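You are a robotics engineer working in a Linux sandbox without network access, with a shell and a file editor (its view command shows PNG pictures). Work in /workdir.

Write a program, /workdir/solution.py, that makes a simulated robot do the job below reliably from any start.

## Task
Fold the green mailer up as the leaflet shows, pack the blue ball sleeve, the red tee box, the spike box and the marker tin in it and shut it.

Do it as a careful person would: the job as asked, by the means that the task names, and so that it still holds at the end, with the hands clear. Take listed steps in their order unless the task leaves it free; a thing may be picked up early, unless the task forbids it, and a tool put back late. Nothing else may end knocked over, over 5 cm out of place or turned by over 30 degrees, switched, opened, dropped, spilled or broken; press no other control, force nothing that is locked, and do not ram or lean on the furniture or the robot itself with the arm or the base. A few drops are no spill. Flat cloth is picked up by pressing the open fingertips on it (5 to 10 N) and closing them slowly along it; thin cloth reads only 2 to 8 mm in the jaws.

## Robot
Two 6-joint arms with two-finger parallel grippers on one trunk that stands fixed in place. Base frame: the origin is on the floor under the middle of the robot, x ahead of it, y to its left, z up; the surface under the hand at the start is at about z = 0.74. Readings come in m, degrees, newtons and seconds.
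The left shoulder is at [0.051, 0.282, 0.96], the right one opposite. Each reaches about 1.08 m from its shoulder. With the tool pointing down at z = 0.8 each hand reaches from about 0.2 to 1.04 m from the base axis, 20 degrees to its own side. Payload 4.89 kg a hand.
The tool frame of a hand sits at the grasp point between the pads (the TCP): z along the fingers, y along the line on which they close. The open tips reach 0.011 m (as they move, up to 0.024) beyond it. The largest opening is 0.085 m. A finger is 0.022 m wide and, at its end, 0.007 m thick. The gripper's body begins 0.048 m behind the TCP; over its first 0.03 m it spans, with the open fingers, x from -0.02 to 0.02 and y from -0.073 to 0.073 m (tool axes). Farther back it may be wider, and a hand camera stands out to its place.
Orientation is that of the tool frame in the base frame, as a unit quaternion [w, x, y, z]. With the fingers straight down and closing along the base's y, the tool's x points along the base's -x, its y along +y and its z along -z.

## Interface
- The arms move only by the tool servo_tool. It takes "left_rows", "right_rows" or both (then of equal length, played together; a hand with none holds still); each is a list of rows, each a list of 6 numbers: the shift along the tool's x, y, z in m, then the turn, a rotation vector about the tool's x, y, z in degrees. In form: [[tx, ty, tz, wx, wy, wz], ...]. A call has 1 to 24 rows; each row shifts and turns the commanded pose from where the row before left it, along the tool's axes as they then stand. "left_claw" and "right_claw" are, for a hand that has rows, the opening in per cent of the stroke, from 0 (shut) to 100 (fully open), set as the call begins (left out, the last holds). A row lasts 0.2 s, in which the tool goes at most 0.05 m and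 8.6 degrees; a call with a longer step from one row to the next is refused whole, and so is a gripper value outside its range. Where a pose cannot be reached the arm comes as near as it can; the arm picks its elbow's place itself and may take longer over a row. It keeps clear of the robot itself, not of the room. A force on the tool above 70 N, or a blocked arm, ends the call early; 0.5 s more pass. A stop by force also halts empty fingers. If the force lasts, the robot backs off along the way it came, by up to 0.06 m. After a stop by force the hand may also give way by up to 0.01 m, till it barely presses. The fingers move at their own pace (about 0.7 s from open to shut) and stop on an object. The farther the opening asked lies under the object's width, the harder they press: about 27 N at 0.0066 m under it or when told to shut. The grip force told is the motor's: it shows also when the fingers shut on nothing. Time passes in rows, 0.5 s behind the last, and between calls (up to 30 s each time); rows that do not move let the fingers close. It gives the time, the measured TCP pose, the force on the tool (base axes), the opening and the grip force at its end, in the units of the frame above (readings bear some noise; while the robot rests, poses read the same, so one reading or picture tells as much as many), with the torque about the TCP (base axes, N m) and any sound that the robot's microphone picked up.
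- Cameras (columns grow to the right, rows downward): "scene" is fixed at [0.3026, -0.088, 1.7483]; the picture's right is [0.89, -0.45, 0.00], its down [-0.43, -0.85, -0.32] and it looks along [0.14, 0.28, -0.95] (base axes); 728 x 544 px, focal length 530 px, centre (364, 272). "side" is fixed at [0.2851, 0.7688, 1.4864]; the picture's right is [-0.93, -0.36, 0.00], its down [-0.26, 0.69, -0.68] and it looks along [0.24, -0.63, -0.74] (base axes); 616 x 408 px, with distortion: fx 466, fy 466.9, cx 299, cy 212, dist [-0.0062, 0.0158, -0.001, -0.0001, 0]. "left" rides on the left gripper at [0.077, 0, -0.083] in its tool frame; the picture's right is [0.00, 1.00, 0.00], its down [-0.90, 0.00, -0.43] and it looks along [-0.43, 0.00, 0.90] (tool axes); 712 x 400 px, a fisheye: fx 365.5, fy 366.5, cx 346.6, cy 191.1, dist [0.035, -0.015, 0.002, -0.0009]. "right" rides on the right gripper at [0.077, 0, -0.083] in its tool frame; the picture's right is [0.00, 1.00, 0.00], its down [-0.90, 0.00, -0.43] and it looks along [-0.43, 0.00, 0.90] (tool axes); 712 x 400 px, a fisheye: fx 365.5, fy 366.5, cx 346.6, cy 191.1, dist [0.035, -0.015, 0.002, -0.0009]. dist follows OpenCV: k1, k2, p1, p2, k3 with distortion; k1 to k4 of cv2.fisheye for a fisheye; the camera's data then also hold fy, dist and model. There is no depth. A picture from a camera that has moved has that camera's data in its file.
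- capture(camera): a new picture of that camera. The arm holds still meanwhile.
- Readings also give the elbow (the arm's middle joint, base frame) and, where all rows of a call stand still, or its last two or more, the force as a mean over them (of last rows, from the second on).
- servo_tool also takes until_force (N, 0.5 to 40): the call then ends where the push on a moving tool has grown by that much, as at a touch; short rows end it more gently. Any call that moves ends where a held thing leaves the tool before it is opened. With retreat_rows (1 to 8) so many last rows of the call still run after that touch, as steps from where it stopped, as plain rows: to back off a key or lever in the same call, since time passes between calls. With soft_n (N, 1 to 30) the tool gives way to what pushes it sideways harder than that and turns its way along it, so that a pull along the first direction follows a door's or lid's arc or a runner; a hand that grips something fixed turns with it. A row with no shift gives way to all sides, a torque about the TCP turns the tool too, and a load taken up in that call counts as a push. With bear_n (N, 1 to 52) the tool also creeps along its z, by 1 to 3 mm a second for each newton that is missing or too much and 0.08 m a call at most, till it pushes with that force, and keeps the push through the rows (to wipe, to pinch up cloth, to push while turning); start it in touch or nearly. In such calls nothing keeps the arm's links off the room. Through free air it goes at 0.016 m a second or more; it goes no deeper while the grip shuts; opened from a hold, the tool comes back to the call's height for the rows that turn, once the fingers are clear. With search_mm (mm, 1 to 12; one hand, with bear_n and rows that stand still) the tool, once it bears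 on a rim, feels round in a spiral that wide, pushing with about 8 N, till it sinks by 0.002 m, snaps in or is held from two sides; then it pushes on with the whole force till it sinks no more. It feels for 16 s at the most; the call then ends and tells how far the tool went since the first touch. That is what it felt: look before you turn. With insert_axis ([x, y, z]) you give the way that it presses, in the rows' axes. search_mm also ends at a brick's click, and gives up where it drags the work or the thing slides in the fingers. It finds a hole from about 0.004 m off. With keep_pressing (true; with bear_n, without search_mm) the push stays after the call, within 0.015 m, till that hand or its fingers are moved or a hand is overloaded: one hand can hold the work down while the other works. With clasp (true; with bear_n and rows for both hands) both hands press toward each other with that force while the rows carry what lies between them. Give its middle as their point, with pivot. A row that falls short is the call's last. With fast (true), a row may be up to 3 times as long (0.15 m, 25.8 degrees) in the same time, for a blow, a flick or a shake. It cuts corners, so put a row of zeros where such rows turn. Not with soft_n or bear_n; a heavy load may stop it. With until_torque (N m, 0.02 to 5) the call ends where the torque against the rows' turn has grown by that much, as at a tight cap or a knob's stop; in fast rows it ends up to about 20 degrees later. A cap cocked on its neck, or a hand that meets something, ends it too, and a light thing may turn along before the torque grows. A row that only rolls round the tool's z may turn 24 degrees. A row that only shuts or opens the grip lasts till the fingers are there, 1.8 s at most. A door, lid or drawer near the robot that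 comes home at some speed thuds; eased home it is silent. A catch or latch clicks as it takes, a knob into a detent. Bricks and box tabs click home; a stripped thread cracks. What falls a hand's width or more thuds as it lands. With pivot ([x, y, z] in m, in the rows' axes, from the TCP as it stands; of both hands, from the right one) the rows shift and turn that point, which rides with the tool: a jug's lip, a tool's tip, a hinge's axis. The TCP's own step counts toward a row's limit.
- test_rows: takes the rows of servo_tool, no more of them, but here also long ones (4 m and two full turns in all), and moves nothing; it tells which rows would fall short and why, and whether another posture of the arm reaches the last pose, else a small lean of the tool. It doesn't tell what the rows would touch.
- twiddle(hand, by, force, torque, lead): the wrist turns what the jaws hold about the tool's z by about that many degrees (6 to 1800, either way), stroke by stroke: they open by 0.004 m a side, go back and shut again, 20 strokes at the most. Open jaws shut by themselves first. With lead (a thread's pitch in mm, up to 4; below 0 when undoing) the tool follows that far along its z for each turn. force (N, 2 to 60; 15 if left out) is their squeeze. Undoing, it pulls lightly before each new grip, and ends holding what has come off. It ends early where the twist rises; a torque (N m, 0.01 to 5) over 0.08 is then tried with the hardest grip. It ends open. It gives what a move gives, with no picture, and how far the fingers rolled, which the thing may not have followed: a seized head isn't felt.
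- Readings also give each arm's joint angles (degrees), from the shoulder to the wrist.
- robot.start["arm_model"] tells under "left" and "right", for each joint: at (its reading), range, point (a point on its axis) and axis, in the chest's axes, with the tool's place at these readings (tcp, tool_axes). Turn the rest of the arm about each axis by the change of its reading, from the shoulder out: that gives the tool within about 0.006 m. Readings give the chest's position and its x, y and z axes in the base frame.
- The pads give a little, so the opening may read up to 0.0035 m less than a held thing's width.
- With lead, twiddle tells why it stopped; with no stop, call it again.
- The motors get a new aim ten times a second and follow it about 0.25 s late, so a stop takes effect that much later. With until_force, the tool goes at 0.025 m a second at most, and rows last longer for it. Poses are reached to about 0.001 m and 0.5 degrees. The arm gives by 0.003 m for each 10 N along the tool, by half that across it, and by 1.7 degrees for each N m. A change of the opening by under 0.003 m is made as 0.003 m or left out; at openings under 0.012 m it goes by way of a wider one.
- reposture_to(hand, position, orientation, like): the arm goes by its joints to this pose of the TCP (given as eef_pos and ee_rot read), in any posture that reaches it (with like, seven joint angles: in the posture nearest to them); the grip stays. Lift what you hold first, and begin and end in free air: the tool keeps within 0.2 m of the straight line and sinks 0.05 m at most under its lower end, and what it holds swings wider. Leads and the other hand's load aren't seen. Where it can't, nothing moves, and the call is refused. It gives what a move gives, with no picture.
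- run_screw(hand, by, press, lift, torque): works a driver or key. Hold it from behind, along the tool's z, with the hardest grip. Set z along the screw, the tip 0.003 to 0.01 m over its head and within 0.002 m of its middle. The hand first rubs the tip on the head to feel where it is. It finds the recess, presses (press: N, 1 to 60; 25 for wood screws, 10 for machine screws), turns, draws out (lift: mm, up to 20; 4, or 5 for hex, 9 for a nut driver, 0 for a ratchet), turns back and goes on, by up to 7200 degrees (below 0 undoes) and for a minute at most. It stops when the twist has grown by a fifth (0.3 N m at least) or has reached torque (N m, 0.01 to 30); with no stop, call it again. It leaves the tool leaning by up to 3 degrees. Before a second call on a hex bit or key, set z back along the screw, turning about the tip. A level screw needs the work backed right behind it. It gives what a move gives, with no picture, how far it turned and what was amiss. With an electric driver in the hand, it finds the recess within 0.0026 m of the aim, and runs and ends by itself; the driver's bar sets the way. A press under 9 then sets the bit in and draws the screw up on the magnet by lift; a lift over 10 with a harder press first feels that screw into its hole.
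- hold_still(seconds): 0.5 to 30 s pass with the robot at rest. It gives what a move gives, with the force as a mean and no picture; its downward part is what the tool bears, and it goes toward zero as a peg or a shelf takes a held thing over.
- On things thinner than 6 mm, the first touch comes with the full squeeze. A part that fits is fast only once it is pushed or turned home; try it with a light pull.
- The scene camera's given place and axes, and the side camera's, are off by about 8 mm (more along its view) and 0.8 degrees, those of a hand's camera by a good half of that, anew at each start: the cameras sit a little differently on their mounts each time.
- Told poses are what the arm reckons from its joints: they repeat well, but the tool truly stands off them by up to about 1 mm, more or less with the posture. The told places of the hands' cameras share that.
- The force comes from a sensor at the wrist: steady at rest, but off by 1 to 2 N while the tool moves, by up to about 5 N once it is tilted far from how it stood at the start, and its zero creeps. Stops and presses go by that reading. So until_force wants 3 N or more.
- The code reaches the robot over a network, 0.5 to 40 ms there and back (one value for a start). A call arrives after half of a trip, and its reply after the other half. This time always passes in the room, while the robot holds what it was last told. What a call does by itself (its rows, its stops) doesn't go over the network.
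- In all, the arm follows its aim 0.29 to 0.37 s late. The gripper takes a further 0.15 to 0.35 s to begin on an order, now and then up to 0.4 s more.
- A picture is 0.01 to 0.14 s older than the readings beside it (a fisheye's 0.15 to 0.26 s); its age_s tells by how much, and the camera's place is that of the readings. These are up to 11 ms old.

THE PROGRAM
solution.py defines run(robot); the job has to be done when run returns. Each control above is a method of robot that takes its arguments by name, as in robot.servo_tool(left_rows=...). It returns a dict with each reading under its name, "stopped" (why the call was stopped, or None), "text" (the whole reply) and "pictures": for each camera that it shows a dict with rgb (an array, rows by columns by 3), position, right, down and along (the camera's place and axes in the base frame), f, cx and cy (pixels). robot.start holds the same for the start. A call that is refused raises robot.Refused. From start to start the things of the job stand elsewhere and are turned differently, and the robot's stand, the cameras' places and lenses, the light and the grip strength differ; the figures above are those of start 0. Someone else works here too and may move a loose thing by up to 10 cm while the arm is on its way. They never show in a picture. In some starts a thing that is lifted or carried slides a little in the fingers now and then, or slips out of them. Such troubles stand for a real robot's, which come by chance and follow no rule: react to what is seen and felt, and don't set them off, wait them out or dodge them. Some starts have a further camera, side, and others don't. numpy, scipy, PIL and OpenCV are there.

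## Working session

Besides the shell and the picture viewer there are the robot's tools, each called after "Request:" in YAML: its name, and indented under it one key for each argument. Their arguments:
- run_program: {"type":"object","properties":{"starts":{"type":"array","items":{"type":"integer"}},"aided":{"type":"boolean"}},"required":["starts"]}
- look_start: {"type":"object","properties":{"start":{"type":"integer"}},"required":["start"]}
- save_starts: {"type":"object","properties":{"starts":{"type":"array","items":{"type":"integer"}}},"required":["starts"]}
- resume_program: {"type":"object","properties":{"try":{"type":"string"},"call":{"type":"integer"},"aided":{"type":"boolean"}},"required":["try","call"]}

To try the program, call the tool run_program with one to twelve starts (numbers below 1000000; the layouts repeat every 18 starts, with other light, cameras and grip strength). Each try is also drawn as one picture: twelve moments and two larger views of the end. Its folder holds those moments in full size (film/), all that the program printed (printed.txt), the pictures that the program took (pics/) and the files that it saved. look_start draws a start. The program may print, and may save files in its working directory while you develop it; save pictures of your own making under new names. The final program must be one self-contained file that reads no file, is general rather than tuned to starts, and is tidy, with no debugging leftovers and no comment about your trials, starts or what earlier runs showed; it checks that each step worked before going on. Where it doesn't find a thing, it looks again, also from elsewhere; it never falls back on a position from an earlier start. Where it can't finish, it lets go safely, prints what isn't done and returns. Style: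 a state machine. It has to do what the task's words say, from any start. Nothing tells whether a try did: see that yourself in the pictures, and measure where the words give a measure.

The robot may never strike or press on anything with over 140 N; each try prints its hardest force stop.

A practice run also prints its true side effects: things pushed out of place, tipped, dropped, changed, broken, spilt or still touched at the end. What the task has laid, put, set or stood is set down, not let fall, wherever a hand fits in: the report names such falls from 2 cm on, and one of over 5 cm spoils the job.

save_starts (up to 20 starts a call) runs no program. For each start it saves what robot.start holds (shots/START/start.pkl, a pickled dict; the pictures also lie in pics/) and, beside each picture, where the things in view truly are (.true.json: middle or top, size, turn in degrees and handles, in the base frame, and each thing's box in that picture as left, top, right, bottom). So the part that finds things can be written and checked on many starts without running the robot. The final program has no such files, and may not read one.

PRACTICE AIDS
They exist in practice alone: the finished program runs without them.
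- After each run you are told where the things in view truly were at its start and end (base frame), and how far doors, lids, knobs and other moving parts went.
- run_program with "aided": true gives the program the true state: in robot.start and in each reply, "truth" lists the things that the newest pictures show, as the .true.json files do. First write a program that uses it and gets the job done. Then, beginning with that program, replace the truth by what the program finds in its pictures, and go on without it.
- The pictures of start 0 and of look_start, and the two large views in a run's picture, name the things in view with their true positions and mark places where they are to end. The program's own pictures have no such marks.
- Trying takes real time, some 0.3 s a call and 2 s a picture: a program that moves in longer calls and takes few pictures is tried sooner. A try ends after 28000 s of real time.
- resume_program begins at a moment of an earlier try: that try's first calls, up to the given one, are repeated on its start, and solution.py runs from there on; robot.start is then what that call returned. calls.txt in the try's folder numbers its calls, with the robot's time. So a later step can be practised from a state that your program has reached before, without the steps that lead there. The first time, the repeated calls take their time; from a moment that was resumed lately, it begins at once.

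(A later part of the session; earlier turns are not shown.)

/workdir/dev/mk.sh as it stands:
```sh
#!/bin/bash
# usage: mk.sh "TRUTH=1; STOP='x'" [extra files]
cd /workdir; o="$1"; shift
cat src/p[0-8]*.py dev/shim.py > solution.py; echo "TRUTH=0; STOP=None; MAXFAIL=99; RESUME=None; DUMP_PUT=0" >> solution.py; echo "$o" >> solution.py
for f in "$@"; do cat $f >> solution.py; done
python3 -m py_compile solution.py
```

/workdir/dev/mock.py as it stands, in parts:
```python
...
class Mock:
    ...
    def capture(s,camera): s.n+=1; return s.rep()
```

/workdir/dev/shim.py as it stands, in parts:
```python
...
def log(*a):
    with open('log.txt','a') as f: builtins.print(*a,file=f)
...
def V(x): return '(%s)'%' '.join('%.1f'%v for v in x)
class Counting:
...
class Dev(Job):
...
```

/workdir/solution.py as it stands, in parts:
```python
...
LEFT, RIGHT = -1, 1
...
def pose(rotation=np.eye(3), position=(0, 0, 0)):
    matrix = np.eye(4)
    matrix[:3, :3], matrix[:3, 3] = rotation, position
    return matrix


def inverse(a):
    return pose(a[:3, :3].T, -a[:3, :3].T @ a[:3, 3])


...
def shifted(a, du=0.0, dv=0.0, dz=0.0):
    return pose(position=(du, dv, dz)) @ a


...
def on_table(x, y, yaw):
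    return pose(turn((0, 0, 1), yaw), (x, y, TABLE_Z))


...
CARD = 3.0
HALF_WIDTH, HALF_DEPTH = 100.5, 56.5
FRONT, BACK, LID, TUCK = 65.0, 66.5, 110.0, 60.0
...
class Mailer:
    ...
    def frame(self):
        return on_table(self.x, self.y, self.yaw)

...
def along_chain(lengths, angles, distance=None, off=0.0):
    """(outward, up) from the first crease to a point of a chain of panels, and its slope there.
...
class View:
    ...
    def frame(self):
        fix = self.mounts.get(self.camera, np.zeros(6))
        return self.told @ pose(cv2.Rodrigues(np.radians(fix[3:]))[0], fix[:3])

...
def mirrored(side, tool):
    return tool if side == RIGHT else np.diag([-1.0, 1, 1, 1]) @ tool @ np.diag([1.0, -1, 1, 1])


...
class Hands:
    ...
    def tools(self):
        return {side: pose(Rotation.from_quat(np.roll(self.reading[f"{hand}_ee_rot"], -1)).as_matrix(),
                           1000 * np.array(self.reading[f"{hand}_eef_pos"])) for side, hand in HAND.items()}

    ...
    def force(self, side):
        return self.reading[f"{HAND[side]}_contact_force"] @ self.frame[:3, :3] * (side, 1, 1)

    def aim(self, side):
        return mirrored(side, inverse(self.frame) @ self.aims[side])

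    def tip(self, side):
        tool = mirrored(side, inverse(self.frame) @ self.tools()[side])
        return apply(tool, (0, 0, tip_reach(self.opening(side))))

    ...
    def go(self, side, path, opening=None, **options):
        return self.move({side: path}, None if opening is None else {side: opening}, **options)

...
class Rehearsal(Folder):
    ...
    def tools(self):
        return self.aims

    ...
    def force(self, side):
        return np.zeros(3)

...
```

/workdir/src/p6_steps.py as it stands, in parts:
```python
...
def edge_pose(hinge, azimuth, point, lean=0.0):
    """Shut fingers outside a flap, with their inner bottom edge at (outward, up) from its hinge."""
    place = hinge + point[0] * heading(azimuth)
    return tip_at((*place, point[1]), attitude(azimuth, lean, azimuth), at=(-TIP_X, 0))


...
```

Request:
run_program:
  starts: [201,207,208,212,198,199]

```text
start 201: the program ran to its end; ended at 781 s after 495 calls; force stops 0; side effects: none; picture: runs/070_start201/film.png
truly, at the start (base frame, m): green mailer middle [0.351, 0.211, 0.741], turned -108.0 degrees; blue ball sleeve middle [0.539, -0.109, 0.772], turned -82.0 degrees; green mailer inside top [0.355, 0.209, 0.743], turned -108.0 degrees; red tee box middle [0.462, -0.12, 0.76], turned -82.0 degrees; spike box middle [0.38, -0.085, 0.762], turned -82.0 degrees; marker tin middle [0.392, -0.176, 0.759], turned -82.0 degrees; green mailer left lid wing middle [0.556, 0.263, 0.741], turned to 0.0 degrees (shut 90.0, open 0.0); green mailer left back ear middle [0.474, 0.299, 0.741], turned to 0.0 degrees (shut 90.0, open 0.0); prize goods board middle [0.462, -0.12, 0.744], turned -82.0 degrees; green mailer left wall top middle [0.405, 0.373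, 0.741], turned to 0.0 degrees (shut 90.0, open 0.0); green mailer left outer wall middle [0.393, 0.338, 0.741], turned to -0.0 degrees (shut 90.0, open 0.0); green mailer left inner wall middle [0.416, 0.408, 0.741], turned to 0.0 degrees (shut 90.0, open 0.0); green mailer lid middle [0.52, 0.154, 0.741], turned to -0.0 degrees (shut 90.0, open 0.0); green mailer back wall middle [0.436, 0.182, 0.741], turned to -0.0 degrees (shut 90.0, open 0.0); green mailer tuck flap middle [0.601, 0.128, 0.741], turned to -0.0 degrees (shut 90.0, open 0.0); green mailer left front ear middle [0.305, 0.355, 0.741], turned to -0.0 degrees (shut 90.0, open 0.0)
truly, at the end (base frame, m): green mailer middle [0.487, 0.29, 0.741], turned -95.0 degrees; blue ball sleeve middle [0.517, 0.287, 0.766], turned -95.0 degrees; green mailer inside top [0.491, 0.29, 0.743], turned -95.0 degrees; red tee box middle [0.469, 0.326, 0.78], turned -94.0 degrees; spike box middle [0.472, 0.338, 0.756], turned -93.0 degrees; marker tin middle [0.464, 0.268, 0.753], turned -82.0 degrees; green mailer left wall top middle [0.495, 0.388, 0.809], turned to 90.2 degrees (shut 90.0, open 0.0); green mailer right wall top middle [0.478, 0.193, 0.809], turned to 84.5 degrees (shut 90.0, open 0.0); green mailer left outer wall middle [0.495, 0.391, 0.775], turned to 89.6 degrees (shut 90.0, open 0.0); green mailer right outer wall middle [0.478, 0.19, 0.775], turned to 89.6 degrees (shut 90.0, open 0.0); green mailer right front ear middle [0.447, 0.196, 0.774], turned to 89.5 degrees (shut 90.0, open 0.0); green mailer left lid wing middle [0.496, 0.378, 0.781], turned to 93.4 degrees (shut 90.0, open 0.0); green mailer left front ear middle [0.463, 0.39, 0.774], turned to 89.5 degrees (shut 90.0, open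 0.0); green mailer right lid wing middle [0.48, 0.203, 0.781], turned to 93.2 degrees (shut 90.0, open 0.0); green mailer right inner wall middle [0.478, 0.197, 0.776], turned to 94.8 degrees (shut 90.0, open 0.0); green mailer left inner wall middle [0.495, 0.384, 0.776], turned to 89.2 degrees (shut 90.0, open 0.0)
truly, parts that move: green mailer left lid wing turns from 90 (shut) to 0 (open) degrees: 0 at the start, 0 to 156.9 on the way, 93.4 at the end; green mailer left back ear turns from 90 (shut) to 0 (open) degrees: 0 at the start, -14.7 to 153 on the way, 89.5 at the end; green mailer left wall top turns from 90 (shut) to 0 (open) degrees: 0 at the start, -0.5 to 97.1 on the way, 90.2 at the end; green mailer left outer wall turns from 90 (shut) to 0 (open) degrees: -0 at the start, -0.2 to 90 on the way, 89.6 at the end; green mailer left inner wall turns from 90 (shut) to 0 (open) degrees: 0 at the start, -0.1 to 110.2 on the way, 89.2 at the end; green mailer lid turns from 90 (shut) to 0 (open) degrees: -0 at the start, -46.7 to 91.4 on the way, 91.4 at the end; green mailer back wall turns from 90 (shut) to 0 (open) degrees: -0 at the start, -0 to 149.3 on the way, 91 at the end; green mailer tuck flap turns from 90 (shut) to 0 (open) degrees: -0 at the start, -38.1 to 124 on the way, 88.2 at the end
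The mailer is folded, packed and shut.

start 207: the program ran to its end; ended at 909 s after 600 calls; force stops 0; side effects: none; picture: runs/070_start207/film.png
truly, at the start (base frame, m): green mailer middle [0.772, 0.101, 0.741], turned -166.0 degrees; blue ball sleeve middle [0.442, -0.01, 0.772], turned 36.0 degrees; green mailer inside top [0.773, 0.097, 0.743], turned -166.0 degrees; red tee box middle [0.488, -0.073, 0.76], turned 36.0 degrees; spike box middle [0.498, -0.161, 0.762], turned 36.0 degrees; marker tin middle [0.571, -0.107, 0.759], turned 36.0 degrees; green mailer right front ear middle [0.631, 0.156, 0.741], turned to -0.0 degrees (shut 90.0, open 0.0); green mailer front wall middle [0.749, 0.188, 0.741], turned to 0.0 degrees (shut 90.0, open 0.0); green mailer right wall top middle [0.606, 0.058, 0.741], turned to 0.0 degrees (shut 90.0, open 0.0); green mailer right outer wall middle [0.641, 0.067, 0.741], turned to -0.0 degrees (shut 90.0, open 0.0); green mailer right inner wall middle [0.571, 0.049, 0.741], turned to 0.0 degrees (shut 90.0, open 0.0); green mailer right lid wing middle [0.706, -0.101, 0.741], turned to 0.0 degrees (shut 90.0, open 0.0); prize goods board middle [0.488, -0.073, 0.744], turned 36.0 degrees; green mailer right back ear middle [0.675, -0.016, 0.741], turned to 0.0 degrees (shut 90.0, open 0.0); green mailer left front ear middle [0.868, 0.217, 0.741], turned to -0.0 degrees (shut 90.0, open 0.0); green mailer tuck flap middle [0.837, -0.154, 0.741], turned to -0.0 degrees (shut 90.0, open 0.0)
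truly, at the end (base frame, m): green mailer middle [0.688, 0.06, 0.741], turned -89.0 degrees; blue ball sleeve middle [0.719, 0.057, 0.766], turned 91.0 degrees; green mailer inside top [0.692, 0.06, 0.743], turned -89.0 degrees; red tee box middle [0.665, 0.093, 0.78], turned 92.0 degrees; spike box middle [0.667, 0.103, 0.756], turned -87.0 degrees; marker tin middle [0.665, 0.032, 0.753], turned 35.0 degrees; green mailer left wall top middle [0.686, 0.157, 0.809], turned to 85.3 degrees (shut 90.0, open 0.0); green mailer right wall top middle [0.69, -0.038, 0.809], turned to 83.6 degrees (shut 90.0, open 0.0); green mailer left outer wall middle [0.686, 0.161, 0.775], turned to 89.6 degrees (shut 90.0, open 0.0); green mailer right outer wall middle [0.69, -0.041, 0.775], turned to 89.6 degrees (shut 90.0, open 0.0); green mailer left lid wing middle [0.688, 0.148, 0.781], turned to 93.0 degrees (shut 90.0, open 0.0); green mailer left front ear middle [0.654, 0.157, 0.774], turned to 89.5 degrees (shut 90.0, open 0.0); green mailer left inner wall middle [0.686, 0.154, 0.776], turned to 94.1 degrees (shut 90.0, open 0.0); green mailer right front ear middle [0.658, -0.038, 0.774], turned to 89.5 degrees (shut 90.0, open 0.0); green mailer right lid wing middle [0.691, -0.029, 0.781], turned to 91.6 degrees (shut 90.0, open 0.0); green mailer right inner wall middle [0.69, -0.034, 0.776], turned to 95.8 degrees (shut 90.0, open 0.0)
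truly, parts that move: green mailer right front ear turns from 90 (shut) to 0 (open) degrees: -0 at the start, -27.8 to 159.5 on the way, 89.5 at the end; green mailer front wall turns from 90 (shut) to 0 (open) degrees: 0 at the start, -0.1 to 147.9 on the way, 89.3 at the end; green mailer right wall top turns from 90 (shut) to 0 (open) degrees: 0 at the start, -0.5 to 91.6 on the way, 83.6 at the end; green mailer right outer wall turns from 90 (shut) to 0 (open) degrees: -0 at the start, -0 to 90.4 on the way, 89.6 at the end; green mailer right inner wall turns from 90 (shut) to 0 (open) degrees: 0 at the start, -0.2 to 110.2 on the way, 95.8 at the end; green mailer right lid wing turns from 90 (shut) to 0 (open) degrees: 0 at the start, 0 to 154.5 on the way, 91.6 at the end; green mailer right back ear turns from 90 (shut) to 0 (open) degrees: 0 at the start, -7.8 to 153.8 on the way, 89.5 at the end; green mailer left front ear turns from 90 (shut) to 0 (open) degrees: -0 at the start, -27.8 to 158.7 on the way, 89.5 at the end
crease the back: the mailer has been moved
fold the right wing: a pose is out of reach
The mailer is folded, packed and shut.

start 208: the program ran to its end; ended at 876 s after 568 calls; force stops 1, the hardest at 70 N; side effects: none; picture: runs/070_start208/film.png
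truly, at the start (base frame, m): green mailer middle [0.714, 0.184, 0.741], turned -117.0 degrees; blue ball sleeve middle [0.801, -0.135, 0.772], turned -75.0 degrees; green mailer inside top [0.717, 0.182, 0.743], turned -117.0 degrees; red tee box middle [0.726, -0.155, 0.76], turned -75.0 degrees; spike box middle [0.64, -0.131, 0.762], turned -75.0 degrees; marker tin middle [0.663, -0.219, 0.759], turned -75.0 degrees; green mailer left front ear middle [0.69, 0.334, 0.741], turned to -0.0 degrees (shut 90.0, open 0.0); green mailer left outer wall middle [0.774, 0.304, 0.741], turned to -0.0 degrees (shut 90.0, open 0.0); green mailer left wall top middle [0.791, 0.337, 0.741], turned to 0.0 degrees (shut 90.0, open 0.0); green mailer front wall middle [0.634, 0.225, 0.741], turned to 0.0 degrees (shut 90.0, open 0.0); green mailer left inner wall middle [0.807, 0.369, 0.741], turned to 0.0 degrees (shut 90.0, open 0.0); green mailer left back ear middle [0.848, 0.253, 0.741], turned to 0.0 degrees (shut 90.0, open 0.0); green mailer back wall middle [0.794, 0.143, 0.741], turned to -0.0 degrees (shut 90.0, open 0.0); prize goods board middle [0.726, -0.155, 0.744], turned -75.0 degrees; green mailer right front ear middle [0.579, 0.115, 0.741], turned to -0.0 degrees (shut 90.0, open 0.0); green mailer right outer wall middle [0.653, 0.064, 0.741], turned to -0.0 degrees (shut 90.0, open 0.0)
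truly, at the end (base frame, m): green mailer middle [0.626, 0.232, 0.741], turned -105.0 degrees; blue ball sleeve middle [0.656, 0.225, 0.766], turned -105.0 degrees; green mailer inside top [0.63, 0.231, 0.743], turned -105.0 degrees; red tee box middle [0.611, 0.272, 0.78], turned -105.0 degrees; spike box middle [0.617, 0.281, 0.756], turned -104.0 degrees; marker tin middle [0.599, 0.213, 0.753], turned -75.0 degrees; green mailer left wall top middle [0.652, 0.326, 0.809], turned to 84.7 degrees (shut 90.0, open 0.0); green mailer right wall top middle [0.601, 0.138, 0.809], turned to 87.6 degrees (shut 90.0, open 0.0); green mailer left outer wall middle [0.652, 0.33, 0.775], turned to 89.6 degrees (shut 90.0, open 0.0); green mailer right outer wall middle [0.6, 0.134, 0.775], turned to 89.6 degrees (shut 90.0, open 0.0); green mailer left lid wing middle [0.65, 0.317, 0.781], turned to 93.4 degrees (shut 90.0, open 0.0); green mailer right front ear middle [0.57, 0.146, 0.774], turned to 89.5 degrees (shut 90.0, open 0.0); green mailer left front ear middle [0.621, 0.334, 0.774], turned to 89.5 degrees (shut 90.0, open 0.0); green mailer right lid wing middle [0.604, 0.146, 0.781], turned to 92.4 degrees (shut 90.0, open 0.0); green mailer left inner wall middle [0.651, 0.323, 0.776], turned to 94.7 degrees (shut 90.0, open 0.0); green mailer right inner wall middle [0.602, 0.141, 0.776], turned to 91.8 degrees (shut 90.0, open 0.0)
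truly, parts that move: green mailer left front ear turns from 90 (shut) to 0 (open) degrees: -0 at the start, -35.1 to 163.9 on the way, 89.5 at the end; green mailer left outer wall turns from 90 (shut) to 0 (open) degrees: -0 at the start, -0.4 to 90.4 on the way, 89.6 at the end; green mailer left wall top turns from 90 (shut) to 0 (open) degrees: 0 at the start, -0.5 to 97.8 on the way, 84.7 at the end; green mailer front wall turns from 90 (shut) to 0 (open) degrees: 0 at the start, 0 to 150.1 on the way, 89.3 at the end; green mailer left inner wall turns from 90 (shut) to 0 (open) degrees: 0 at the start, 0 to 100.7 on the way, 94.7 at the end; green mailer left back ear turns from 90 (shut) to 0 (open) degrees: 0 at the start, -13.3 to 153.5 on the way, 89.5 at the end; green mailer back wall turns from 90 (shut) to 0 (open) degrees: -0 at the start, -0 to 148.6 on the way, 91 at the end; green mailer right front ear turns from 90 (shut) to 0 (open) degrees: -0 at the start, -35.1 to 162.7 on the way, 89.5 at the end
crease the back: the mailer has been moved
raise the front wall: stopped in row 13 (right hand): the force on the tool passed its limit at 70 N (the readings are from after the stop); the commanded pose is now the measured one
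raise the front wall: the fingers closed to 0.0 mm in place of 3
The mailer is folded, packed and shut.

start 212: the program ran to its end; ended at 774 s after 502 calls; force stops 0; side effects: none; picture: runs/070_start212/film.png
truly, at the start (base frame, m): green mailer middle [0.358, 0.204, 0.741], turned -77.0 degrees; blue ball sleeve middle [0.53, -0.075, 0.772], turned -62.0 degrees; green mailer inside top [0.361, 0.205, 0.743], turned -77.0 degrees; red tee box middle [0.461, -0.112, 0.76], turned -62.0 degrees; spike box middle [0.372, -0.108, 0.762], turned -62.0 degrees; marker tin middle [0.415, -0.188, 0.759], turned -62.0 degrees; green mailer tuck flap middle [0.614, 0.265, 0.741], turned to -0.0 degrees (shut 90.0, open 0.0); green mailer lid middle [0.531, 0.245, 0.741], turned to -0.0 degrees (shut 90.0, open 0.0); green mailer right lid wing middle [0.558, 0.134, 0.741], turned to 0.0 degrees (shut 90.0, open 0.0); green mailer left lid wing middle [0.505, 0.356, 0.741], turned to 0.0 degrees (shut 90.0, open 0.0); green mailer back wall middle [0.445, 0.225, 0.741], turned to -0.0 degrees (shut 90.0, open 0.0); green mailer right back ear middle [0.472, 0.105, 0.741], turned to 0.0 degrees (shut 90.0, open 0.0); green mailer left back ear middle [0.416, 0.344, 0.741], turned to 0.0 degrees (shut 90.0, open 0.0); mailer leaflet middle [0.867, 0.242, 0.873], turned -89.0 degrees; green mailer right outer wall middle [0.389, 0.073, 0.741], turned to -0.0 degrees (shut 90.0, open 0.0); green mailer left outer wall middle [0.327, 0.335, 0.741], turned to -0.0 degrees (shut 90.0, open 0.0)
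truly, at the end (base frame, m): green mailer middle [0.494, 0.318, 0.741], turned -94.0 degrees; green mailer inside top [0.498, 0.317, 0.743], turned -94.0 degrees; red tee box middle [0.476, 0.356, 0.78], turned -93.0 degrees; spike box middle [0.479, 0.363, 0.756], turned -93.0 degrees; marker tin middle [0.472, 0.292, 0.753], turned -65.0 degrees; green mailer left wall top middle [0.501, 0.415, 0.809], turned to 89.7 degrees (shut 90.0, open 0.0); green mailer right wall top middle [0.488, 0.22, 0.809], turned to 86.8 degrees (shut 90.0, open 0.0); green mailer left outer wall middle [0.502, 0.418, 0.775], turned to 89.6 degrees (shut 90.0, open 0.0); green mailer right outer wall middle [0.487, 0.217, 0.775], turned to 89.6 degrees (shut 90.0, open 0.0); green mailer left lid wing middle [0.502, 0.405, 0.781], turned to 93.0 degrees (shut 90.0, open 0.0); green mailer left front ear middle [0.47, 0.417, 0.774], turned to 89.5 degrees (shut 90.0, open 0.0); green mailer left inner wall middle [0.501, 0.411, 0.776], turned to 89.7 degrees (shut 90.0, open 0.0); green mailer right lid wing middle [0.49, 0.229, 0.781], turned to 91.1 degrees (shut 90.0, open 0.0); green mailer right front ear middle [0.456, 0.222, 0.774], turned to 89.5 degrees (shut 90.0, open 0.0); green mailer right inner wall middle [0.488, 0.224, 0.776], turned to 92.6 degrees (shut 90.0, open 0.0); green mailer left back ear middle [0.532, 0.413, 0.773], turned to 89.5 degrees (shut 90.0, open 0.0)
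truly, parts that move: green mailer tuck flap turns from 90 (shut) to 0 (open) degrees: -0 at the start, -38.1 to 119.3 on the way, 88.2 at the end; green mailer lid turns from 90 (shut) to 0 (open) degrees: -0 at the start, -46.6 to 91.4 on the way, 91.4 at the end; green mailer right lid wing turns from 90 (shut) to 0 (open) degrees: 0 at the start, 0 to 153.7 on the way, 91.1 at the end; green mailer left lid wing turns from 90 (shut) to 0 (open) degrees: 0 at the start, 0 to 156.7 on the way, 93 at the end; green mailer back wall turns from 90 (shut) to 0 (open) degrees: -0 at the start, -0 to 149.5 on the way, 91 at the end; green mailer right back ear turns from 90 (shut) to 0 (open) degrees: 0 at the start, -32.8 to 154.2 on the way, 89.5 at the end; green mailer left back ear turns from 90 (shut) to 0 (open) degrees: 0 at the start, -14.9 to 153.7 on the way, 89.5 at the end; green mailer right outer wall turns from 90 (shut) to 0 (open) degrees: -0 at the start, -0.6 to 90.4 on the way, 89.6 at the end
The mailer is folded, packed and shut.

start 198: the program ran to its end; ended at 1004 s after 622 calls; force stops 4, the hardest at 70 N; side effects: none; picture: runs/070_start198/film.png
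truly, at the start (base frame, m): green mailer middle [0.405, 0.245, 0.741], turned -118.0 degrees; blue ball sleeve middle [0.54, -0.038, 0.772], turned -6.0 degrees; green mailer inside top [0.408, 0.243, 0.743], turned -118.0 degrees; red tee box middle [0.531, -0.115, 0.76], turned -6.0 degrees; spike box middle [0.478, -0.187, 0.762], turned -6.0 degrees; marker tin middle [0.568, -0.197, 0.759], turned -6.0 degrees; prize goods board middle [0.531, -0.115, 0.744], turned -6.0 degrees; green mailer left lid wing middle [0.616, 0.263, 0.741], turned to 0.0 degrees (shut 90.0, open 0.0); green mailer lid middle [0.563, 0.162, 0.741], turned to -0.0 degrees (shut 90.0, open 0.0); green mailer left back ear middle [0.54, 0.312, 0.741], turned to 0.0 degrees (shut 90.0, open 0.0); green mailer tuck flap middle [0.638, 0.122, 0.741], turned to -0.0 degrees (shut 90.0, open 0.0); green mailer back wall middle [0.484, 0.203, 0.741], turned to -0.0 degrees (shut 90.0, open 0.0); green mailer left outer wall middle [0.467, 0.364, 0.741], turned to -0.0 degrees (shut 90.0, open 0.0); green mailer right lid wing middle [0.509, 0.06, 0.741], turned to 0.0 degrees (shut 90.0, open 0.0); mailer leaflet middle [0.903, 0.221, 0.873], turned -99.0 degrees; green mailer left wall top middle [0.484, 0.396, 0.741], turned to 0.0 degrees (shut 90.0, open 0.0)
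truly, at the end (base frame, m): green mailer middle [0.48, 0.337, 0.741], turned -92.0 degrees; blue ball sleeve middle [0.511, 0.336, 0.766], turned 88.0 degrees; green mailer inside top [0.484, 0.336, 0.743], turned -92.0 degrees; red tee box middle [0.461, 0.373, 0.78], turned 87.0 degrees; spike box middle [0.461, 0.382, 0.756], turned -92.0 degrees; marker tin middle [0.46, 0.312, 0.753], turned -6.0 degrees; green mailer right wall top middle [0.476, 0.239, 0.809], turned to 84.2 degrees (shut 90.0, open 0.0); green mailer left wall top middle [0.484, 0.434, 0.808], turned to 91.6 degrees (shut 90.0, open 0.0); green mailer right outer wall middle [0.476, 0.236, 0.775], turned to 89.6 degrees (shut 90.0, open 0.0); green mailer left outer wall middle [0.484, 0.437, 0.775], turned to 89.6 degrees (shut 90.0, open 0.0); green mailer right front ear middle [0.444, 0.24, 0.774], turned to 89.5 degrees (shut 90.0, open 0.0); green mailer right lid wing middle [0.478, 0.249, 0.781], turned to 93.9 degrees (shut 90.0, open 0.0); green mailer right inner wall middle [0.476, 0.243, 0.776], turned to 95.1 degrees (shut 90.0, open 0.0); green mailer left lid wing middle [0.485, 0.424, 0.781], turned to 93.6 degrees (shut 90.0, open 0.0); green mailer left front ear middle [0.452, 0.435, 0.774], turned to 89.5 degrees (shut 90.0, open 0.0); green mailer left inner wall middle [0.484, 0.43, 0.775], turned to 87.7 degrees (shut 90.0, open 0.0)
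truly, parts that move: green mailer left lid wing turns from 90 (shut) to 0 (open) degrees: 0 at the start, 0 to 157.8 on the way, 93.6 at the end; green mailer lid turns from 90 (shut) to 0 (open) degrees: -0 at the start, -47.6 to 91.5 on the way, 91.4 at the end; green mailer left back ear turns from 90 (shut) to 0 (open) degrees: 0 at the start, -14.5 to 150.7 on the way, 89.5 at the end; green mailer tuck flap turns from 90 (shut) to 0 (open) degrees: -0 at the start, -38.4 to 116.8 on the way, 88.2 at the end; green mailer back wall turns from 90 (shut) to 0 (open) degrees: -0 at the start, -0 to 149.2 on the way, 91 at the end; green mailer left outer wall turns from 90 (shut) to 0 (open) degrees: -0 at the start, -0.6 to 90 on the way, 89.6 at the end; green mailer right lid wing turns from 90 (shut) to 0 (open) degrees: 0 at the start, 0 to 158.1 on the way, 93.9 at the end; green mailer left wall top turns from 90 (shut) to 0 (open) degrees: 0 at the start, -0.5 to 93.5 on the way, 91.6 at the end
raise the front wall: stopped in row 1 (right hand): the force on the tool passed its limit at 70 N (the readings are from after the stop); the commanded pose is now the measured one
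raise the front wall: stopped in row 1 (right hand): the force on the tool passed its limit at 70 N (the readings are from after the stop); the commanded pose is now the measured one
raise the front wall: stopped in row 1 (right hand): the force on the tool passed its limit at 70 N (the readings are from after the stop); the commanded pose is now the measured one
latch the right wall: stopped in row 3 (left hand): the force on the tool passed its limit at 70 N (the readings are from after the stop); the commanded pose is now the measured one
The mailer is folded, packed and shut.

start 199: the program ran to its end; ended at 767 s after 494 calls; force stops 0; side effects: none; picture: runs/070_start199/film.png
truly, at the start (base frame, m): green mailer middle [0.414, 0.267, 0.741], turned -76.0 degrees; blue ball sleeve middle [0.357, -0.177, 0.772], turned 96.0 degrees; green mailer inside top [0.418, 0.268, 0.743], turned -76.0 degrees; red tee box middle [0.434, -0.168, 0.76], turned 96.0 degrees; spike box middle [0.516, -0.205, 0.762], turned 96.0 degrees; marker tin middle [0.506, -0.114, 0.759], turned 96.0 degrees; green mailer back wall middle [0.502, 0.289, 0.741], turned to -0.0 degrees (shut 90.0, open 0.0); green mailer right back ear middle [0.53, 0.169, 0.741], turned to 0.0 degrees (shut 90.0, open 0.0); green mailer lid middle [0.587, 0.31, 0.741], turned to -0.0 degrees (shut 90.0, open 0.0); green mailer right lid wing middle [0.615, 0.199, 0.741], turned to 0.0 degrees (shut 90.0, open 0.0); green mailer right outer wall middle [0.447, 0.136, 0.741], turned to -0.0 degrees (shut 90.0, open 0.0); prize goods board middle [0.434, -0.168, 0.744], turned 96.0 degrees; green mailer right wall top middle [0.456, 0.1, 0.741], turned to 0.0 degrees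 (shut 90.0, open 0.0); green mailer left back ear middle [0.47, 0.407, 0.741], turned to 0.0 degrees (shut 90.0, open 0.0); green mailer right inner wall middle [0.464, 0.065, 0.741], turned to 0.0 degrees (shut 90.0, open 0.0); green mailer front wall middle [0.327, 0.245, 0.741], turned to 0.0 degrees (shut 90.0, open 0.0)
truly, at the end (base frame, m): green mailer middle [0.483, 0.221, 0.741], turned -105.0 degrees; blue ball sleeve middle [0.512, 0.212, 0.766], turned 75.0 degrees; green mailer inside top [0.487, 0.22, 0.743], turned -105.0 degrees; red tee box middle [0.471, 0.258, 0.78], turned 76.0 degrees; spike box middle [0.475, 0.268, 0.756], turned 76.0 degrees; marker tin middle [0.459, 0.198, 0.753], turned 97.0 degrees; green mailer left wall top middle [0.508, 0.315, 0.809], turned to 89.5 degrees (shut 90.0, open 0.0); green mailer right wall top middle [0.457, 0.127, 0.809], turned to 85.2 degrees (shut 90.0, open 0.0); green mailer left outer wall middle [0.509, 0.319, 0.775], turned to 89.6 degrees (shut 90.0, open 0.0); green mailer right outer wall middle [0.457, 0.123, 0.775], turned to 89.6 degrees (shut 90.0, open 0.0); green mailer left lid wing middle [0.507, 0.306, 0.781], turned to 93.0 degrees (shut 90.0, open 0.0); green mailer right front ear middle [0.427, 0.135, 0.774], turned to 89.5 degrees (shut 90.0, open 0.0); green mailer left front ear middle [0.477, 0.323, 0.774], turned to 89.5 degrees (shut 90.0, open 0.0); green mailer right lid wing middle [0.461, 0.135, 0.781], turned to 91.9 degrees (shut 90.0, open 0.0); green mailer left inner wall middle [0.507, 0.312, 0.776], turned to 89.9 degrees (shut 90.0, open 0.0); green mailer right inner wall middle [0.458, 0.13, 0.776], turned to 94.1 degrees (shut 90.0, open 0.0)
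truly, parts that move: green mailer back wall turns from 90 (shut) to 0 (open) degrees: -0 at the start, -0 to 149.3 on the way, 91 at the end; green mailer right back ear turns from 90 (shut) to 0 (open) degrees: 0 at the start, -32.2 to 154.5 on the way, 89.5 at the end; green mailer lid turns from 90 (shut) to 0 (open) degrees: -0 at the start, -46.5 to 91.4 on the way, 91.4 at the end; green mailer right lid wing turns from 90 (shut) to 0 (open) degrees: 0 at the start, -0.8 to 155 on the way, 91.9 at the end; green mailer right outer wall turns from 90 (shut) to 0 (open) degrees: -0 at the start, -0.4 to 90.4 on the way, 89.6 at the end; green mailer right wall top turns from 90 (shut) to 0 (open) degrees: 0 at the start, -0.5 to 94.3 on the way, 85.2 at the end; green mailer left back ear turns from 90 (shut) to 0 (open) degrees: 0 at the start, -14.6 to 154.6 on the way, 89.5 at the end; green mailer right inner wall turns from 90 (shut) to 0 (open) degrees: 0 at the start, -0.1 to 110.4 on the way, 94.1 at the end
The mailer is folded, packed and shut.
```

```bash
cd /workdir; ls -d runs/070*; for d in runs/070*; do echo "== $d"; cat $d/printed.txt; done
```

```text
runs/070_start198
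runs/070_start199
runs/070_start201
runs/070_start207
runs/070_start208
runs/070_start212
== runs/070_start198
raise the front wall: stopped in row 1 (right hand): the force on the tool passed its limit at 70 N (the readings are from after the stop); the commanded pose is now the measured one
raise the front wall: stopped in row 1 (right hand): the force on the tool passed its limit at 70 N (the readings are from after the stop); the commanded pose is now the measured one
raise the front wall: stopped in row 1 (right hand): the force on the tool passed its limit at 70 N (the readings are from after the stop); the commanded pose is now the measured one
latch the right wall: stopped in row 3 (left hand): the force on the tool passed its limit at 70 N (the readings are from after the stop); the commanded pose is now the measured one
The mailer is folded, packed and shut.
== runs/070_start199
The mailer is folded, packed and shut.
== runs/070_start201
The mailer is folded, packed and shut.
== runs/070_start207
crease the back: the mailer has been moved
fold the right wing: a pose is out of reach
The mailer is folded, packed and shut.
== runs/070_start208
crease the back: the mailer has been moved
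raise the front wall: stopped in row 13 (right hand): the force on the tool passed its limit at 70 N (the readings are from after the stop); the commanded pose is now the measured one
raise the front wall: the fingers closed to 0.0 mm in place of 3
The mailer is folded, packed and shut.
== runs/070_start212
The mailer is folded, packed and shut.
```

```bash
cd /workdir; ls runs/070_start198 runs/070_start198/pics | head -60; grep -n -i "force\|stopp" runs/070_start198/calls.txt | head; sed -n 60,100p runs/070_start198/calls.txt | cut -c1-220
```

```text
runs/070_start198:
calls.txt
film
film.png
pics
printed.txt
solution.py

runs/070_start198/pics:
000_left.json
000_left.png
000_right.json
000_right.png
000_scene.json
000_scene.png
000_side.json
000_side.png
003_scene.json
003_scene.png
004_left.json
004_left.png
005_right.json
005_right.png
008_scene.json
008_scene.png
009_left.json
009_left.png
010_right.json
010_right.png
013_scene.json
013_scene.png
014_left.json
014_left.png
015_right.json
015_right.png
019_scene.json
019_scene.png
020_left.json
020_left.png
021_right.json
021_right.png
035_scene.json
035_scene.png
036_left.json
036_left.png
037_right.json
037_right.png
047_scene.json
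047_scene.png
048_left.json
048_left.png
049_right.json
049_right.png
084_scene.json
084_scene.png
085_left.json
085_left.png
086_right.json
086_right.png
106_scene.json
60 78.3 s servo_tool
61 80.1 s servo_tool
62 81.8 s servo_tool
63 83.3 s servo_tool
64 84.6 s servo_tool
65 86.1 s servo_tool
66 87.1 s servo_tool
67 88.2 s servo_tool
68 90.9 s servo_tool
69 93.2 s servo_tool
70 94.8 s servo_tool
71 95.8 s hold_still
72 95.8 s capture
73 95.9 s capture
74 95.9 s capture
75 101.9 s servo_tool
76 103.2 s servo_tool
77 106.7 s servo_tool
78 107.5 s servo_tool
79 108.4 s servo_tool
80 110.1 s servo_tool
81 112.5 s servo_tool
82 115.6 s servo_tool
83 116.5 s servo_tool
84 118.1 s servo_tool
85 119.6 s servo_tool
86 120.9 s servo_tool
87 121.8 s servo_tool
88 122.7 s servo_tool
89 123.7 s hold_still
90 123.7 s capture
91 123.7 s capture
92 123.7 s capture
93 130.3 s servo_tool
94 131.6 s servo_tool
95 133.0 s servo_tool
96 134.1 s servo_tool
97 139.6 s servo_tool
98 140.9 s servo_tool
99 144.4 s servo_tool
100 145.2 s servo_tool
```

```bash
cd /workdir; grep -l "passed its limit" runs/069*/log.txt; for f in $(grep -l "passed its limit" runs/069*/log.txt); do echo $f; grep -B7 -A1 "passed its limit" $f | cut -c1-200 | head -12; done
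```

```text
runs/069_start116/log.txt
runs/069_start118/log.txt
runs/069_start130/log.txt
runs/069_start146/log.txt
runs/069_start147/log.txt
runs/069_start116/log.txt
#70 t96 release L(25.5 -56.0 43.4) F(0.1 -0.2 0.1) w64.8 fr=61 | -1 2 1 y-0 t0 (r21)
#71 t98 leave L(25.7 -76.9 111.6) F(0.1 1.1 -0.1) w64.8 fr=51 | -1 2 1 y-0 t0 (r21)
#72 t99 leave L(206.8 -14.5 179.6) F(0.3 0.8 -1.0) w85.1 | -1 2 1 y-0 t0 (r21)
   LOOK v7 err (-1.7 -0.2 -0.1) seen 0.96
===== raise the front wall #76 t100
#77 t107 raise_front L(31.0 -59.9 51.4) F(1.7 -3.3 -1.3) w0.0 fr=99 | 0 1 1 y-0 t0 (r21)
#78 t109 raise_front L(31.5 -20.0 30.1) F(0.4 -11.4 16.4) w0.0 fr=147 Lfrea=-25 Rfrea=-25 | -1 4 1 y-2 t0 (r20)
#79 t109 lift_off R(31.0 30.7 9.1) F(0.4 -0.3 2.7) w0.0 | -0 7 1 y-2 t0 (l6) stopped in row 1 (right hand): the force on the tool passed its limit at 70 N (the readings are from after the stop); the c
!! raise the front wall: stopped in row 1 (right hand): the force on the tool passed its limit at 70 N (the readings are from after the stop); the commanded pose is now the measured one
===== RECOVER raise the front wall
--
   LOOK v8 err (-1.5 -8.7 0.0) seen 0.90 ba=0/28 Lfrea=0/-11 Rfrea=0/-11
runs/069_start118/log.txt
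#68 t88 press R(29.2 30.5 7.6) F(2.9 -5.6 22.2) w0.0 | -2 2 1 y0 t0 (l5)
#69 t90 release L(25.2 -55.5 43.6) F(0.1 -0.2 0.6) w64.4 fr=61 | -2 2 1 y0 t0 (r23)
#70 t92 leave L(25.3 -78.3 112.1) F(-0.2 0.9 -0.5) w64.4 fr=50 | -2 2 1 y0 t0 (r23)
#71 t93 leave L(205.3 -15.0 180.7) F(0.2 1.3 0.2) w85.3 | -2 2 1 y0 t0 (r23)
   LOOK v7 err (0.4 1.5 -0.1) seen 0.93
===== raise the front wall #75 t94
#76 t100 raise_front L(30.7 -60.8 52.5) F(1.6 -3.2 0.2) w0.0 fr=98 | -1 0 1 y-1 t0 (r22)
#77 t102 raise_front L(30.4 -22.1 35.6) F(-0.9 -0.8 5.1) w0.0 fr=136 Lfrea=-4 Rfrea=-4 | -2 11 1 y-3 t0 (r7) stopped in row 6 (right hand): the force on the tool passed its limit at 70 N (the readings
!! raise the front wall: stopped in row 6 (right hand): the force on the tool passed its limit at 70 N (the readings are from after the stop); the commanded pose is now the measured one
===== RECOVER raise the front wall
--
===== raise the front wall #91 t117
runs/069_start130/log.txt
#101 t120 press R(29.8 31.6 7.6) F(5.4 -2.8 19.1) w0.0 | -0 2 1 y0 t0 (l6)
#102 t122 release L(26.1 -55.7 43.9) F(0.4 -0.4 0.1) w64.0 fr=61 | -0 2 1 y0 t0 (r20)
#103 t125 leave L(26.0 -77.3 112.0) F(0.1 -0.3 0.2) w64.0 fr=50 | -0 2 1 y0 t0 (r20)
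#104 t126 leave L(205.9 -15.7 180.5) F(0.5 -0.4 -0.8) w85.1 | -1 1 1 y0 t0 (r20)
   LOOK v10 err (-0.9 -0.4 -0.1) seen 0.95
===== raise the front wall #108 t127
#109 t134 raise_front L(31.6 -60.2 51.8) F(1.1 -4.2 -0.9) w0.0 fr=97 | -0 2 2 y-1 t0 (r18)
#110 t135 raise_front L(31.2 -25.0 36.4) F(0.3 -0.9 3.5) w0.0 fr=135 Lfrea=-2 Rfrea=-2 | -1 8 1 y-2 t0 (r4) stopped in row 6 (right hand): the force on the tool passed its limit at 70 N (the readings 
!! raise the front wall: stopped in row 6 (right hand): the force on the tool passed its limit at 70 N (the readings are from after the stop); the commanded pose is now the measured one
===== RECOVER raise the front wall
runs/069_start146/log.txt
#65 t84 press R(30.2 30.5 8.6) F(4.5 -0.1 18.7) w0.0 | -2 1 1 y-0 t0 (l5)
#66 t86 release L(25.4 -56.6 41.6) F(-0.1 -0.5 -0.1) w64.0 fr=61 | -2 1 1 y-0 t0 (r19)
#67 t88 leave L(25.7 -78.1 111.2) F(0.1 0.3 0.2) w63.6 fr=50 | -2 1 1 y-0 t0 (r19)
#68 t90 leave L(206.0 -15.7 180.4) F(-1.1 -0.4 1.6) w85.2 | -2 1 1 y-0 t0 (r19)
   LOOK v7 err (0.7 1.2 0.1) seen 0.95
===== raise the front wall #72 t91
#73 t97 raise_front L(30.7 -60.3 51.4) F(1.2 -3.8 -0.8) w0.0 fr=100 | -1 -0 1 y-0 t0 (r19)
#74 t99 raise_front L(31.8 -26.0 37.5) F(0.2 -0.2 3.1) w0.0 fr=134 | -4 8 1 y-2 t0 stopped in row 6 (right hand): the force on the tool passed its limit at 70 N (the readings are from after the stop);
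!! raise the front wall: stopped in row 6 (right hand): the force on the tool passed its limit at 70 N (the readings are from after the stop); the commanded pose is now the measured one
===== RECOVER raise the front wall
runs/069_start147/log.txt
#69 t88 press R(29.5 30.5 8.2) F(3.7 -2.8 20.3) w0.0 | -3 1 1 y-0 t0
#70 t91 release L(26.0 -56.1 43.8) F(0.1 -1.4 -0.6) w64.8 fr=61 | -3 1 1 y-0 t0 (r21)
#71 t93 leave L(26.0 -77.1 111.8) F(0.3 -0.1 -0.7) w64.4 fr=51 | -3 1 1 y-0 t0 (r21)
#72 t95 leave L(206.1 -15.7 180.5) F(0.2 -1.2 -0.3) w85.1 | -3 1 1 y-0 t0 (r22)
   LOOK v7 err (1.0 0.2 0.2) seen 0.97
===== raise the front wall #76 t96
#77 t102 raise_front L(30.8 -60.4 51.7) F(1.1 -3.9 -1.2) w0.0 fr=99 | -1 0 1 y-0 t0 (r21)
#78 t104 raise_front L(31.1 -26.8 38.5) F(-0.1 -1.2 2.5) w0.0 fr=134 Rou=0 | -3 5 1 y-1 t0 stopped in row 6 (right hand): the force on the tool passed its limit at 70 N (the readings are from after th
!! raise the front wall: stopped in row 6 (right hand): the force on the tool passed its limit at 70 N (the readings are from after the stop); the commanded pose is now the measured one
===== RECOVER raise the front wall
--
   LOOK v8 err (1.3 -7.7 -0.1) seen 0.92 ba=0/28
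```

```bash
cd /workdir; cp solution.py dev/final_070.py; cat > dev/x1.py <<'E'

def run(robot):
    job=Dev(Counting(robot))
    hinge=(30,-HALF_DEPTH)
    def by_face(angle, along, lean=0):
        return edge_pose(hinge, -90, along_chain([FRONT], [angle], along, CARD / 2)[0], lean)
    job.frame=job.tools()[LEFT]@inverse(mirrored(LEFT,by_face(120,52)))
    f=job.frame; job.frame=on_table(f[0,3],f[1,3],np.degrees(np.arctan2(f[1,0],f[0,0])))
    job.holds[RIGHT]='floor'
    def show(tag):
        r=job.reading
        log('   ',tag,'RF',V(job.force(RIGHT)),'RT',np.round(np.array(r['right_ft_torque'])@job.frame[:3,:3],2),'Rtip',V(job.tip(RIGHT)))
    show('start')
    for a in (126,132,136,140,144,148,152,156):
        try: job.go(LEFT,[by_face(a,52+(a-120)/36)])
        except Failed as e: log('!!',e)
        show(a)
    for c in ('scene','left','right','side'):
        try: robot.capture(camera=c)
        except Exception: pass
    job.aims[RIGHT]=job.tools()[RIGHT]
    for k in range(10):
        try: job.go(RIGHT,[shifted(job.aim(RIGHT),dz=2.5)@pose(position=(0,0,-1.5))])
        except Failed as e: log('!!',e)
        show('up')
E
dev/mk.sh "" dev/x1.py; diff dev/src_065/p6_steps.py dev/src_069/p6_steps.py | head -60
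```

```text
104c104
<         self.follow({side: [shift @ aim for shift in shifts] for side, aim in self.aims.items()}, {}, step=15)
---
>         self.follow({side: [shift @ aim for shift in shifts] for side, aim in self.aims.items()}, {}, step=9)
188,189c188,189
<             self.settle(side, notch, (3, 1.5, 0.3))
<         self.move(fingers((1.2, SKIM + 0.3)))
---
>             self.settle(side, notch, (3, 1.5, 0.5))
>         self.move(fingers((1.2, SKIM + 0.5)))
198c198
<         self.go(side, [shifted(wall, 120, -20, 80), shifted(wall, dz=80), wall], 50)
---
>         self.go(side, [shifted(wall, 120, -20, 80), shifted(wall, dz=80), wall], 38)
201c201
<         self.release(side, 40)
---
>         self.release(side, 30)
281c281
<         self.look({"back": 88, "lid": 0, "tuck": 0, "left back ear": -12, "right back ear": -12})
---
>         self.look({"back": 88, "lid": 0, "left back ear": -12, "right back ear": -12})
323c323
<         self.look({"front": 90, "back": 88, "tuck": 5})
---
>         self.look({"front": 90, "back": 88})
370,371c370,371
<             if height > 69.9:
<                 self.go(side, [shifted(self.aim(side), dz=-min(3, 1.3 * (height - 69.3)))])
---
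>             if height > 70.2:
>                 self.go(side, [shifted(self.aim(side), dz=-min(3, 1.3 * (height - 69.6)))])
377a378,401
>     def squeeze_wall(self, side):
>         """Close the fingers on a side wall till its tabs have slid over the floor and stand in their slots.
> 
>         The hand rises meanwhile, so that its friction does not wedge the tabs on the floor.
>         """
>         def slanted(v, z, lean):
>             return tip_at((97.3, v, z), attitude(-90, lean, -90), 10)
> 
>         for _ in range(3):
>             for inner, height, opening in ((84.2, 10, 18), (88.7, 11, 14), (94, 15, 7)):
>                 self.go(side, [astride((inner, height), 0, opening)], opening, step=1.5, rest=1)
>             if self.opening(side) < 11.5:
>                 break
>             self.release(side, self.opening(side) + 4)
>         self.require(self.opening(side) < 16, f"the {HAND[side]} wall does not close")
>         self.release(side, 13)
>         if not self.clicks:
>             self.go(side, [slanted(25, 28, 28), slanted(25, 16, 28)], step=8)
>             self.go(side, [slanted(25, 5.5, 28)], step=4, rest=1)
>             self.go(side, [self.aim(side)], 7, rest=3)
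>             self.aims[side] = self.tools()[side]
>         self.release(side, 16)
>         self.go(side, [self.raised(side, 30), slanted(0, 35, 0), slanted(0, 90, 0)])
> 
379c403
<         """Squeeze a creased side wall together over the ears, and press it till its tabs drop into the floor."""
---
```

Request:
resume_program:
  try: "070_start198"
  call: 76
  aided: true

```text
start 198: the program ran to its end; ended at 119 s after 22 calls; force stops 0; side effects: prize box front is still touched; picture: runs/071_start198/film.png
truly, at the start (base frame, m): green mailer middle [0.405, 0.245, 0.741], turned -118.0 degrees; blue ball sleeve middle [0.54, -0.038, 0.772], turned -6.0 degrees; green mailer inside top [0.408, 0.243, 0.743], turned -118.0 degrees; red tee box middle [0.531, -0.115, 0.76], turned -6.0 degrees; spike box middle [0.478, -0.187, 0.762], turned -6.0 degrees; marker tin middle [0.568, -0.197, 0.759], turned -6.0 degrees; prize goods board middle [0.531, -0.115, 0.744], turned -6.0 degrees; green mailer left lid wing middle [0.616, 0.263, 0.741], turned to 0.0 degrees (shut 90.0, open 0.0); green mailer lid middle [0.563, 0.162, 0.741], turned to -0.0 degrees (shut 90.0, open 0.0); green mailer left back ear middle [0.54, 0.312, 0.741], turned to 0.0 degrees (shut 90.0, open 0.0); green mailer tuck flap middle [0.638, 0.122, 0.741], turned to -0.0 degrees (shut 90.0, open 0.0); green mailer back wall middle [0.484, 0.203, 0.741], turned to -0.0 degrees (shut 90.0, open 0.0); green mailer left outer wall middle [0.467, 0.364, 0.741], turned to -0.0 degrees (shut 90.0, open 0.0); green mailer right lid wing middle [0.509, 0.06, 0.741], turned to 0.0 degrees (shut 90.0, open 0.0); mailer leaflet middle [0.903, 0.221, 0.873],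 turned -99.0 degrees; green mailer left wall top middle [0.484, 0.396, 0.741], turned to 0.0 degrees (shut 90.0, open 0.0)
truly, at the end (base frame, m): green mailer middle [0.472, 0.242, 0.741], turned -118.0 degrees; blue ball sleeve middle [0.54, -0.038, 0.772], turned -6.0 degrees; green mailer inside top [0.475, 0.24, 0.743], turned -118.0 degrees; red tee box middle [0.531, -0.115, 0.76], turned -6.0 degrees; spike box middle [0.478, -0.187, 0.762], turned -6.0 degrees; marker tin middle [0.568, -0.197, 0.759], turned -6.0 degrees; green mailer front wall middle [0.447, 0.254, 0.758], turned to 151.2 degrees (shut 90.0, open 0.0); green mailer back wall middle [0.547, 0.201, 0.758], turned to 29.1 degrees (shut 90.0, open 0.0); green mailer left front ear middle [0.494, 0.361, 0.772], turned to -41.2 degrees (shut 90.0, open 0.0); green mailer right back ear middle [0.489, 0.094, 0.757], turned to 0.1 degrees (shut 90.0, open 0.0); green mailer right front ear middle [0.385, 0.156, 0.772], turned to -41.2 degrees (shut 90.0, open 0.0); green mailer right outer wall middle [0.409, 0.123, 0.742], turned to 0.0 degrees (shut 90.0, open 0.0); green mailer left outer wall middle [0.534, 0.36, 0.742], turned to 0.2 degrees (shut 90.0, open 0.0); green mailer right wall top middle [0.391, 0.09, 0.742], turned to 0.1 degrees (shut 90.0, open 0.0); green mailer lid middle [0.616, 0.165, 0.801], turned to -0.2 degrees (shut 90.0, open 0.0); green mailer right lid wing middle [0.562, 0.064, 0.801], turned to 0.2 degrees (shut 90.0, open 0.0)
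truly, parts that move: green mailer left lid wing turns from 90 (shut) to 0 (open) degrees: 0 at the start, 0 to 0.1 on the way, 0.1 at the end; green mailer lid turns from 90 (shut) to 0 (open) degrees: -0 at the start, -0.2 to 0.4 on the way, -0.2 at the end; green mailer left back ear turns from 90 (shut) to 0 (open) degrees: 0 at the start, 0 to 0.4 on the way, 0.4 at the end; green mailer tuck flap turns from 90 (shut) to 0 (open) degrees: -0 at the start, -0 to -0 on the way, -0 at the end; green mailer back wall turns from 90 (shut) to 0 (open) degrees: -0 at the start, -0 to 67.9 on the way, 29.1 at the end; green mailer left outer wall turns from 90 (shut) to 0 (open) degrees: -0 at the start, -0 to 1.9 on the way, 0.2 at the end; green mailer right lid wing turns from 90 (shut) to 0 (open) degrees: 0 at the start, 0 to 0.3 on the way, 0.2 at the end; green mailer left wall top turns from 90 (shut) to 0 (open) degrees: 0 at the start, 0 to 0 on the way, -0 at the end
```

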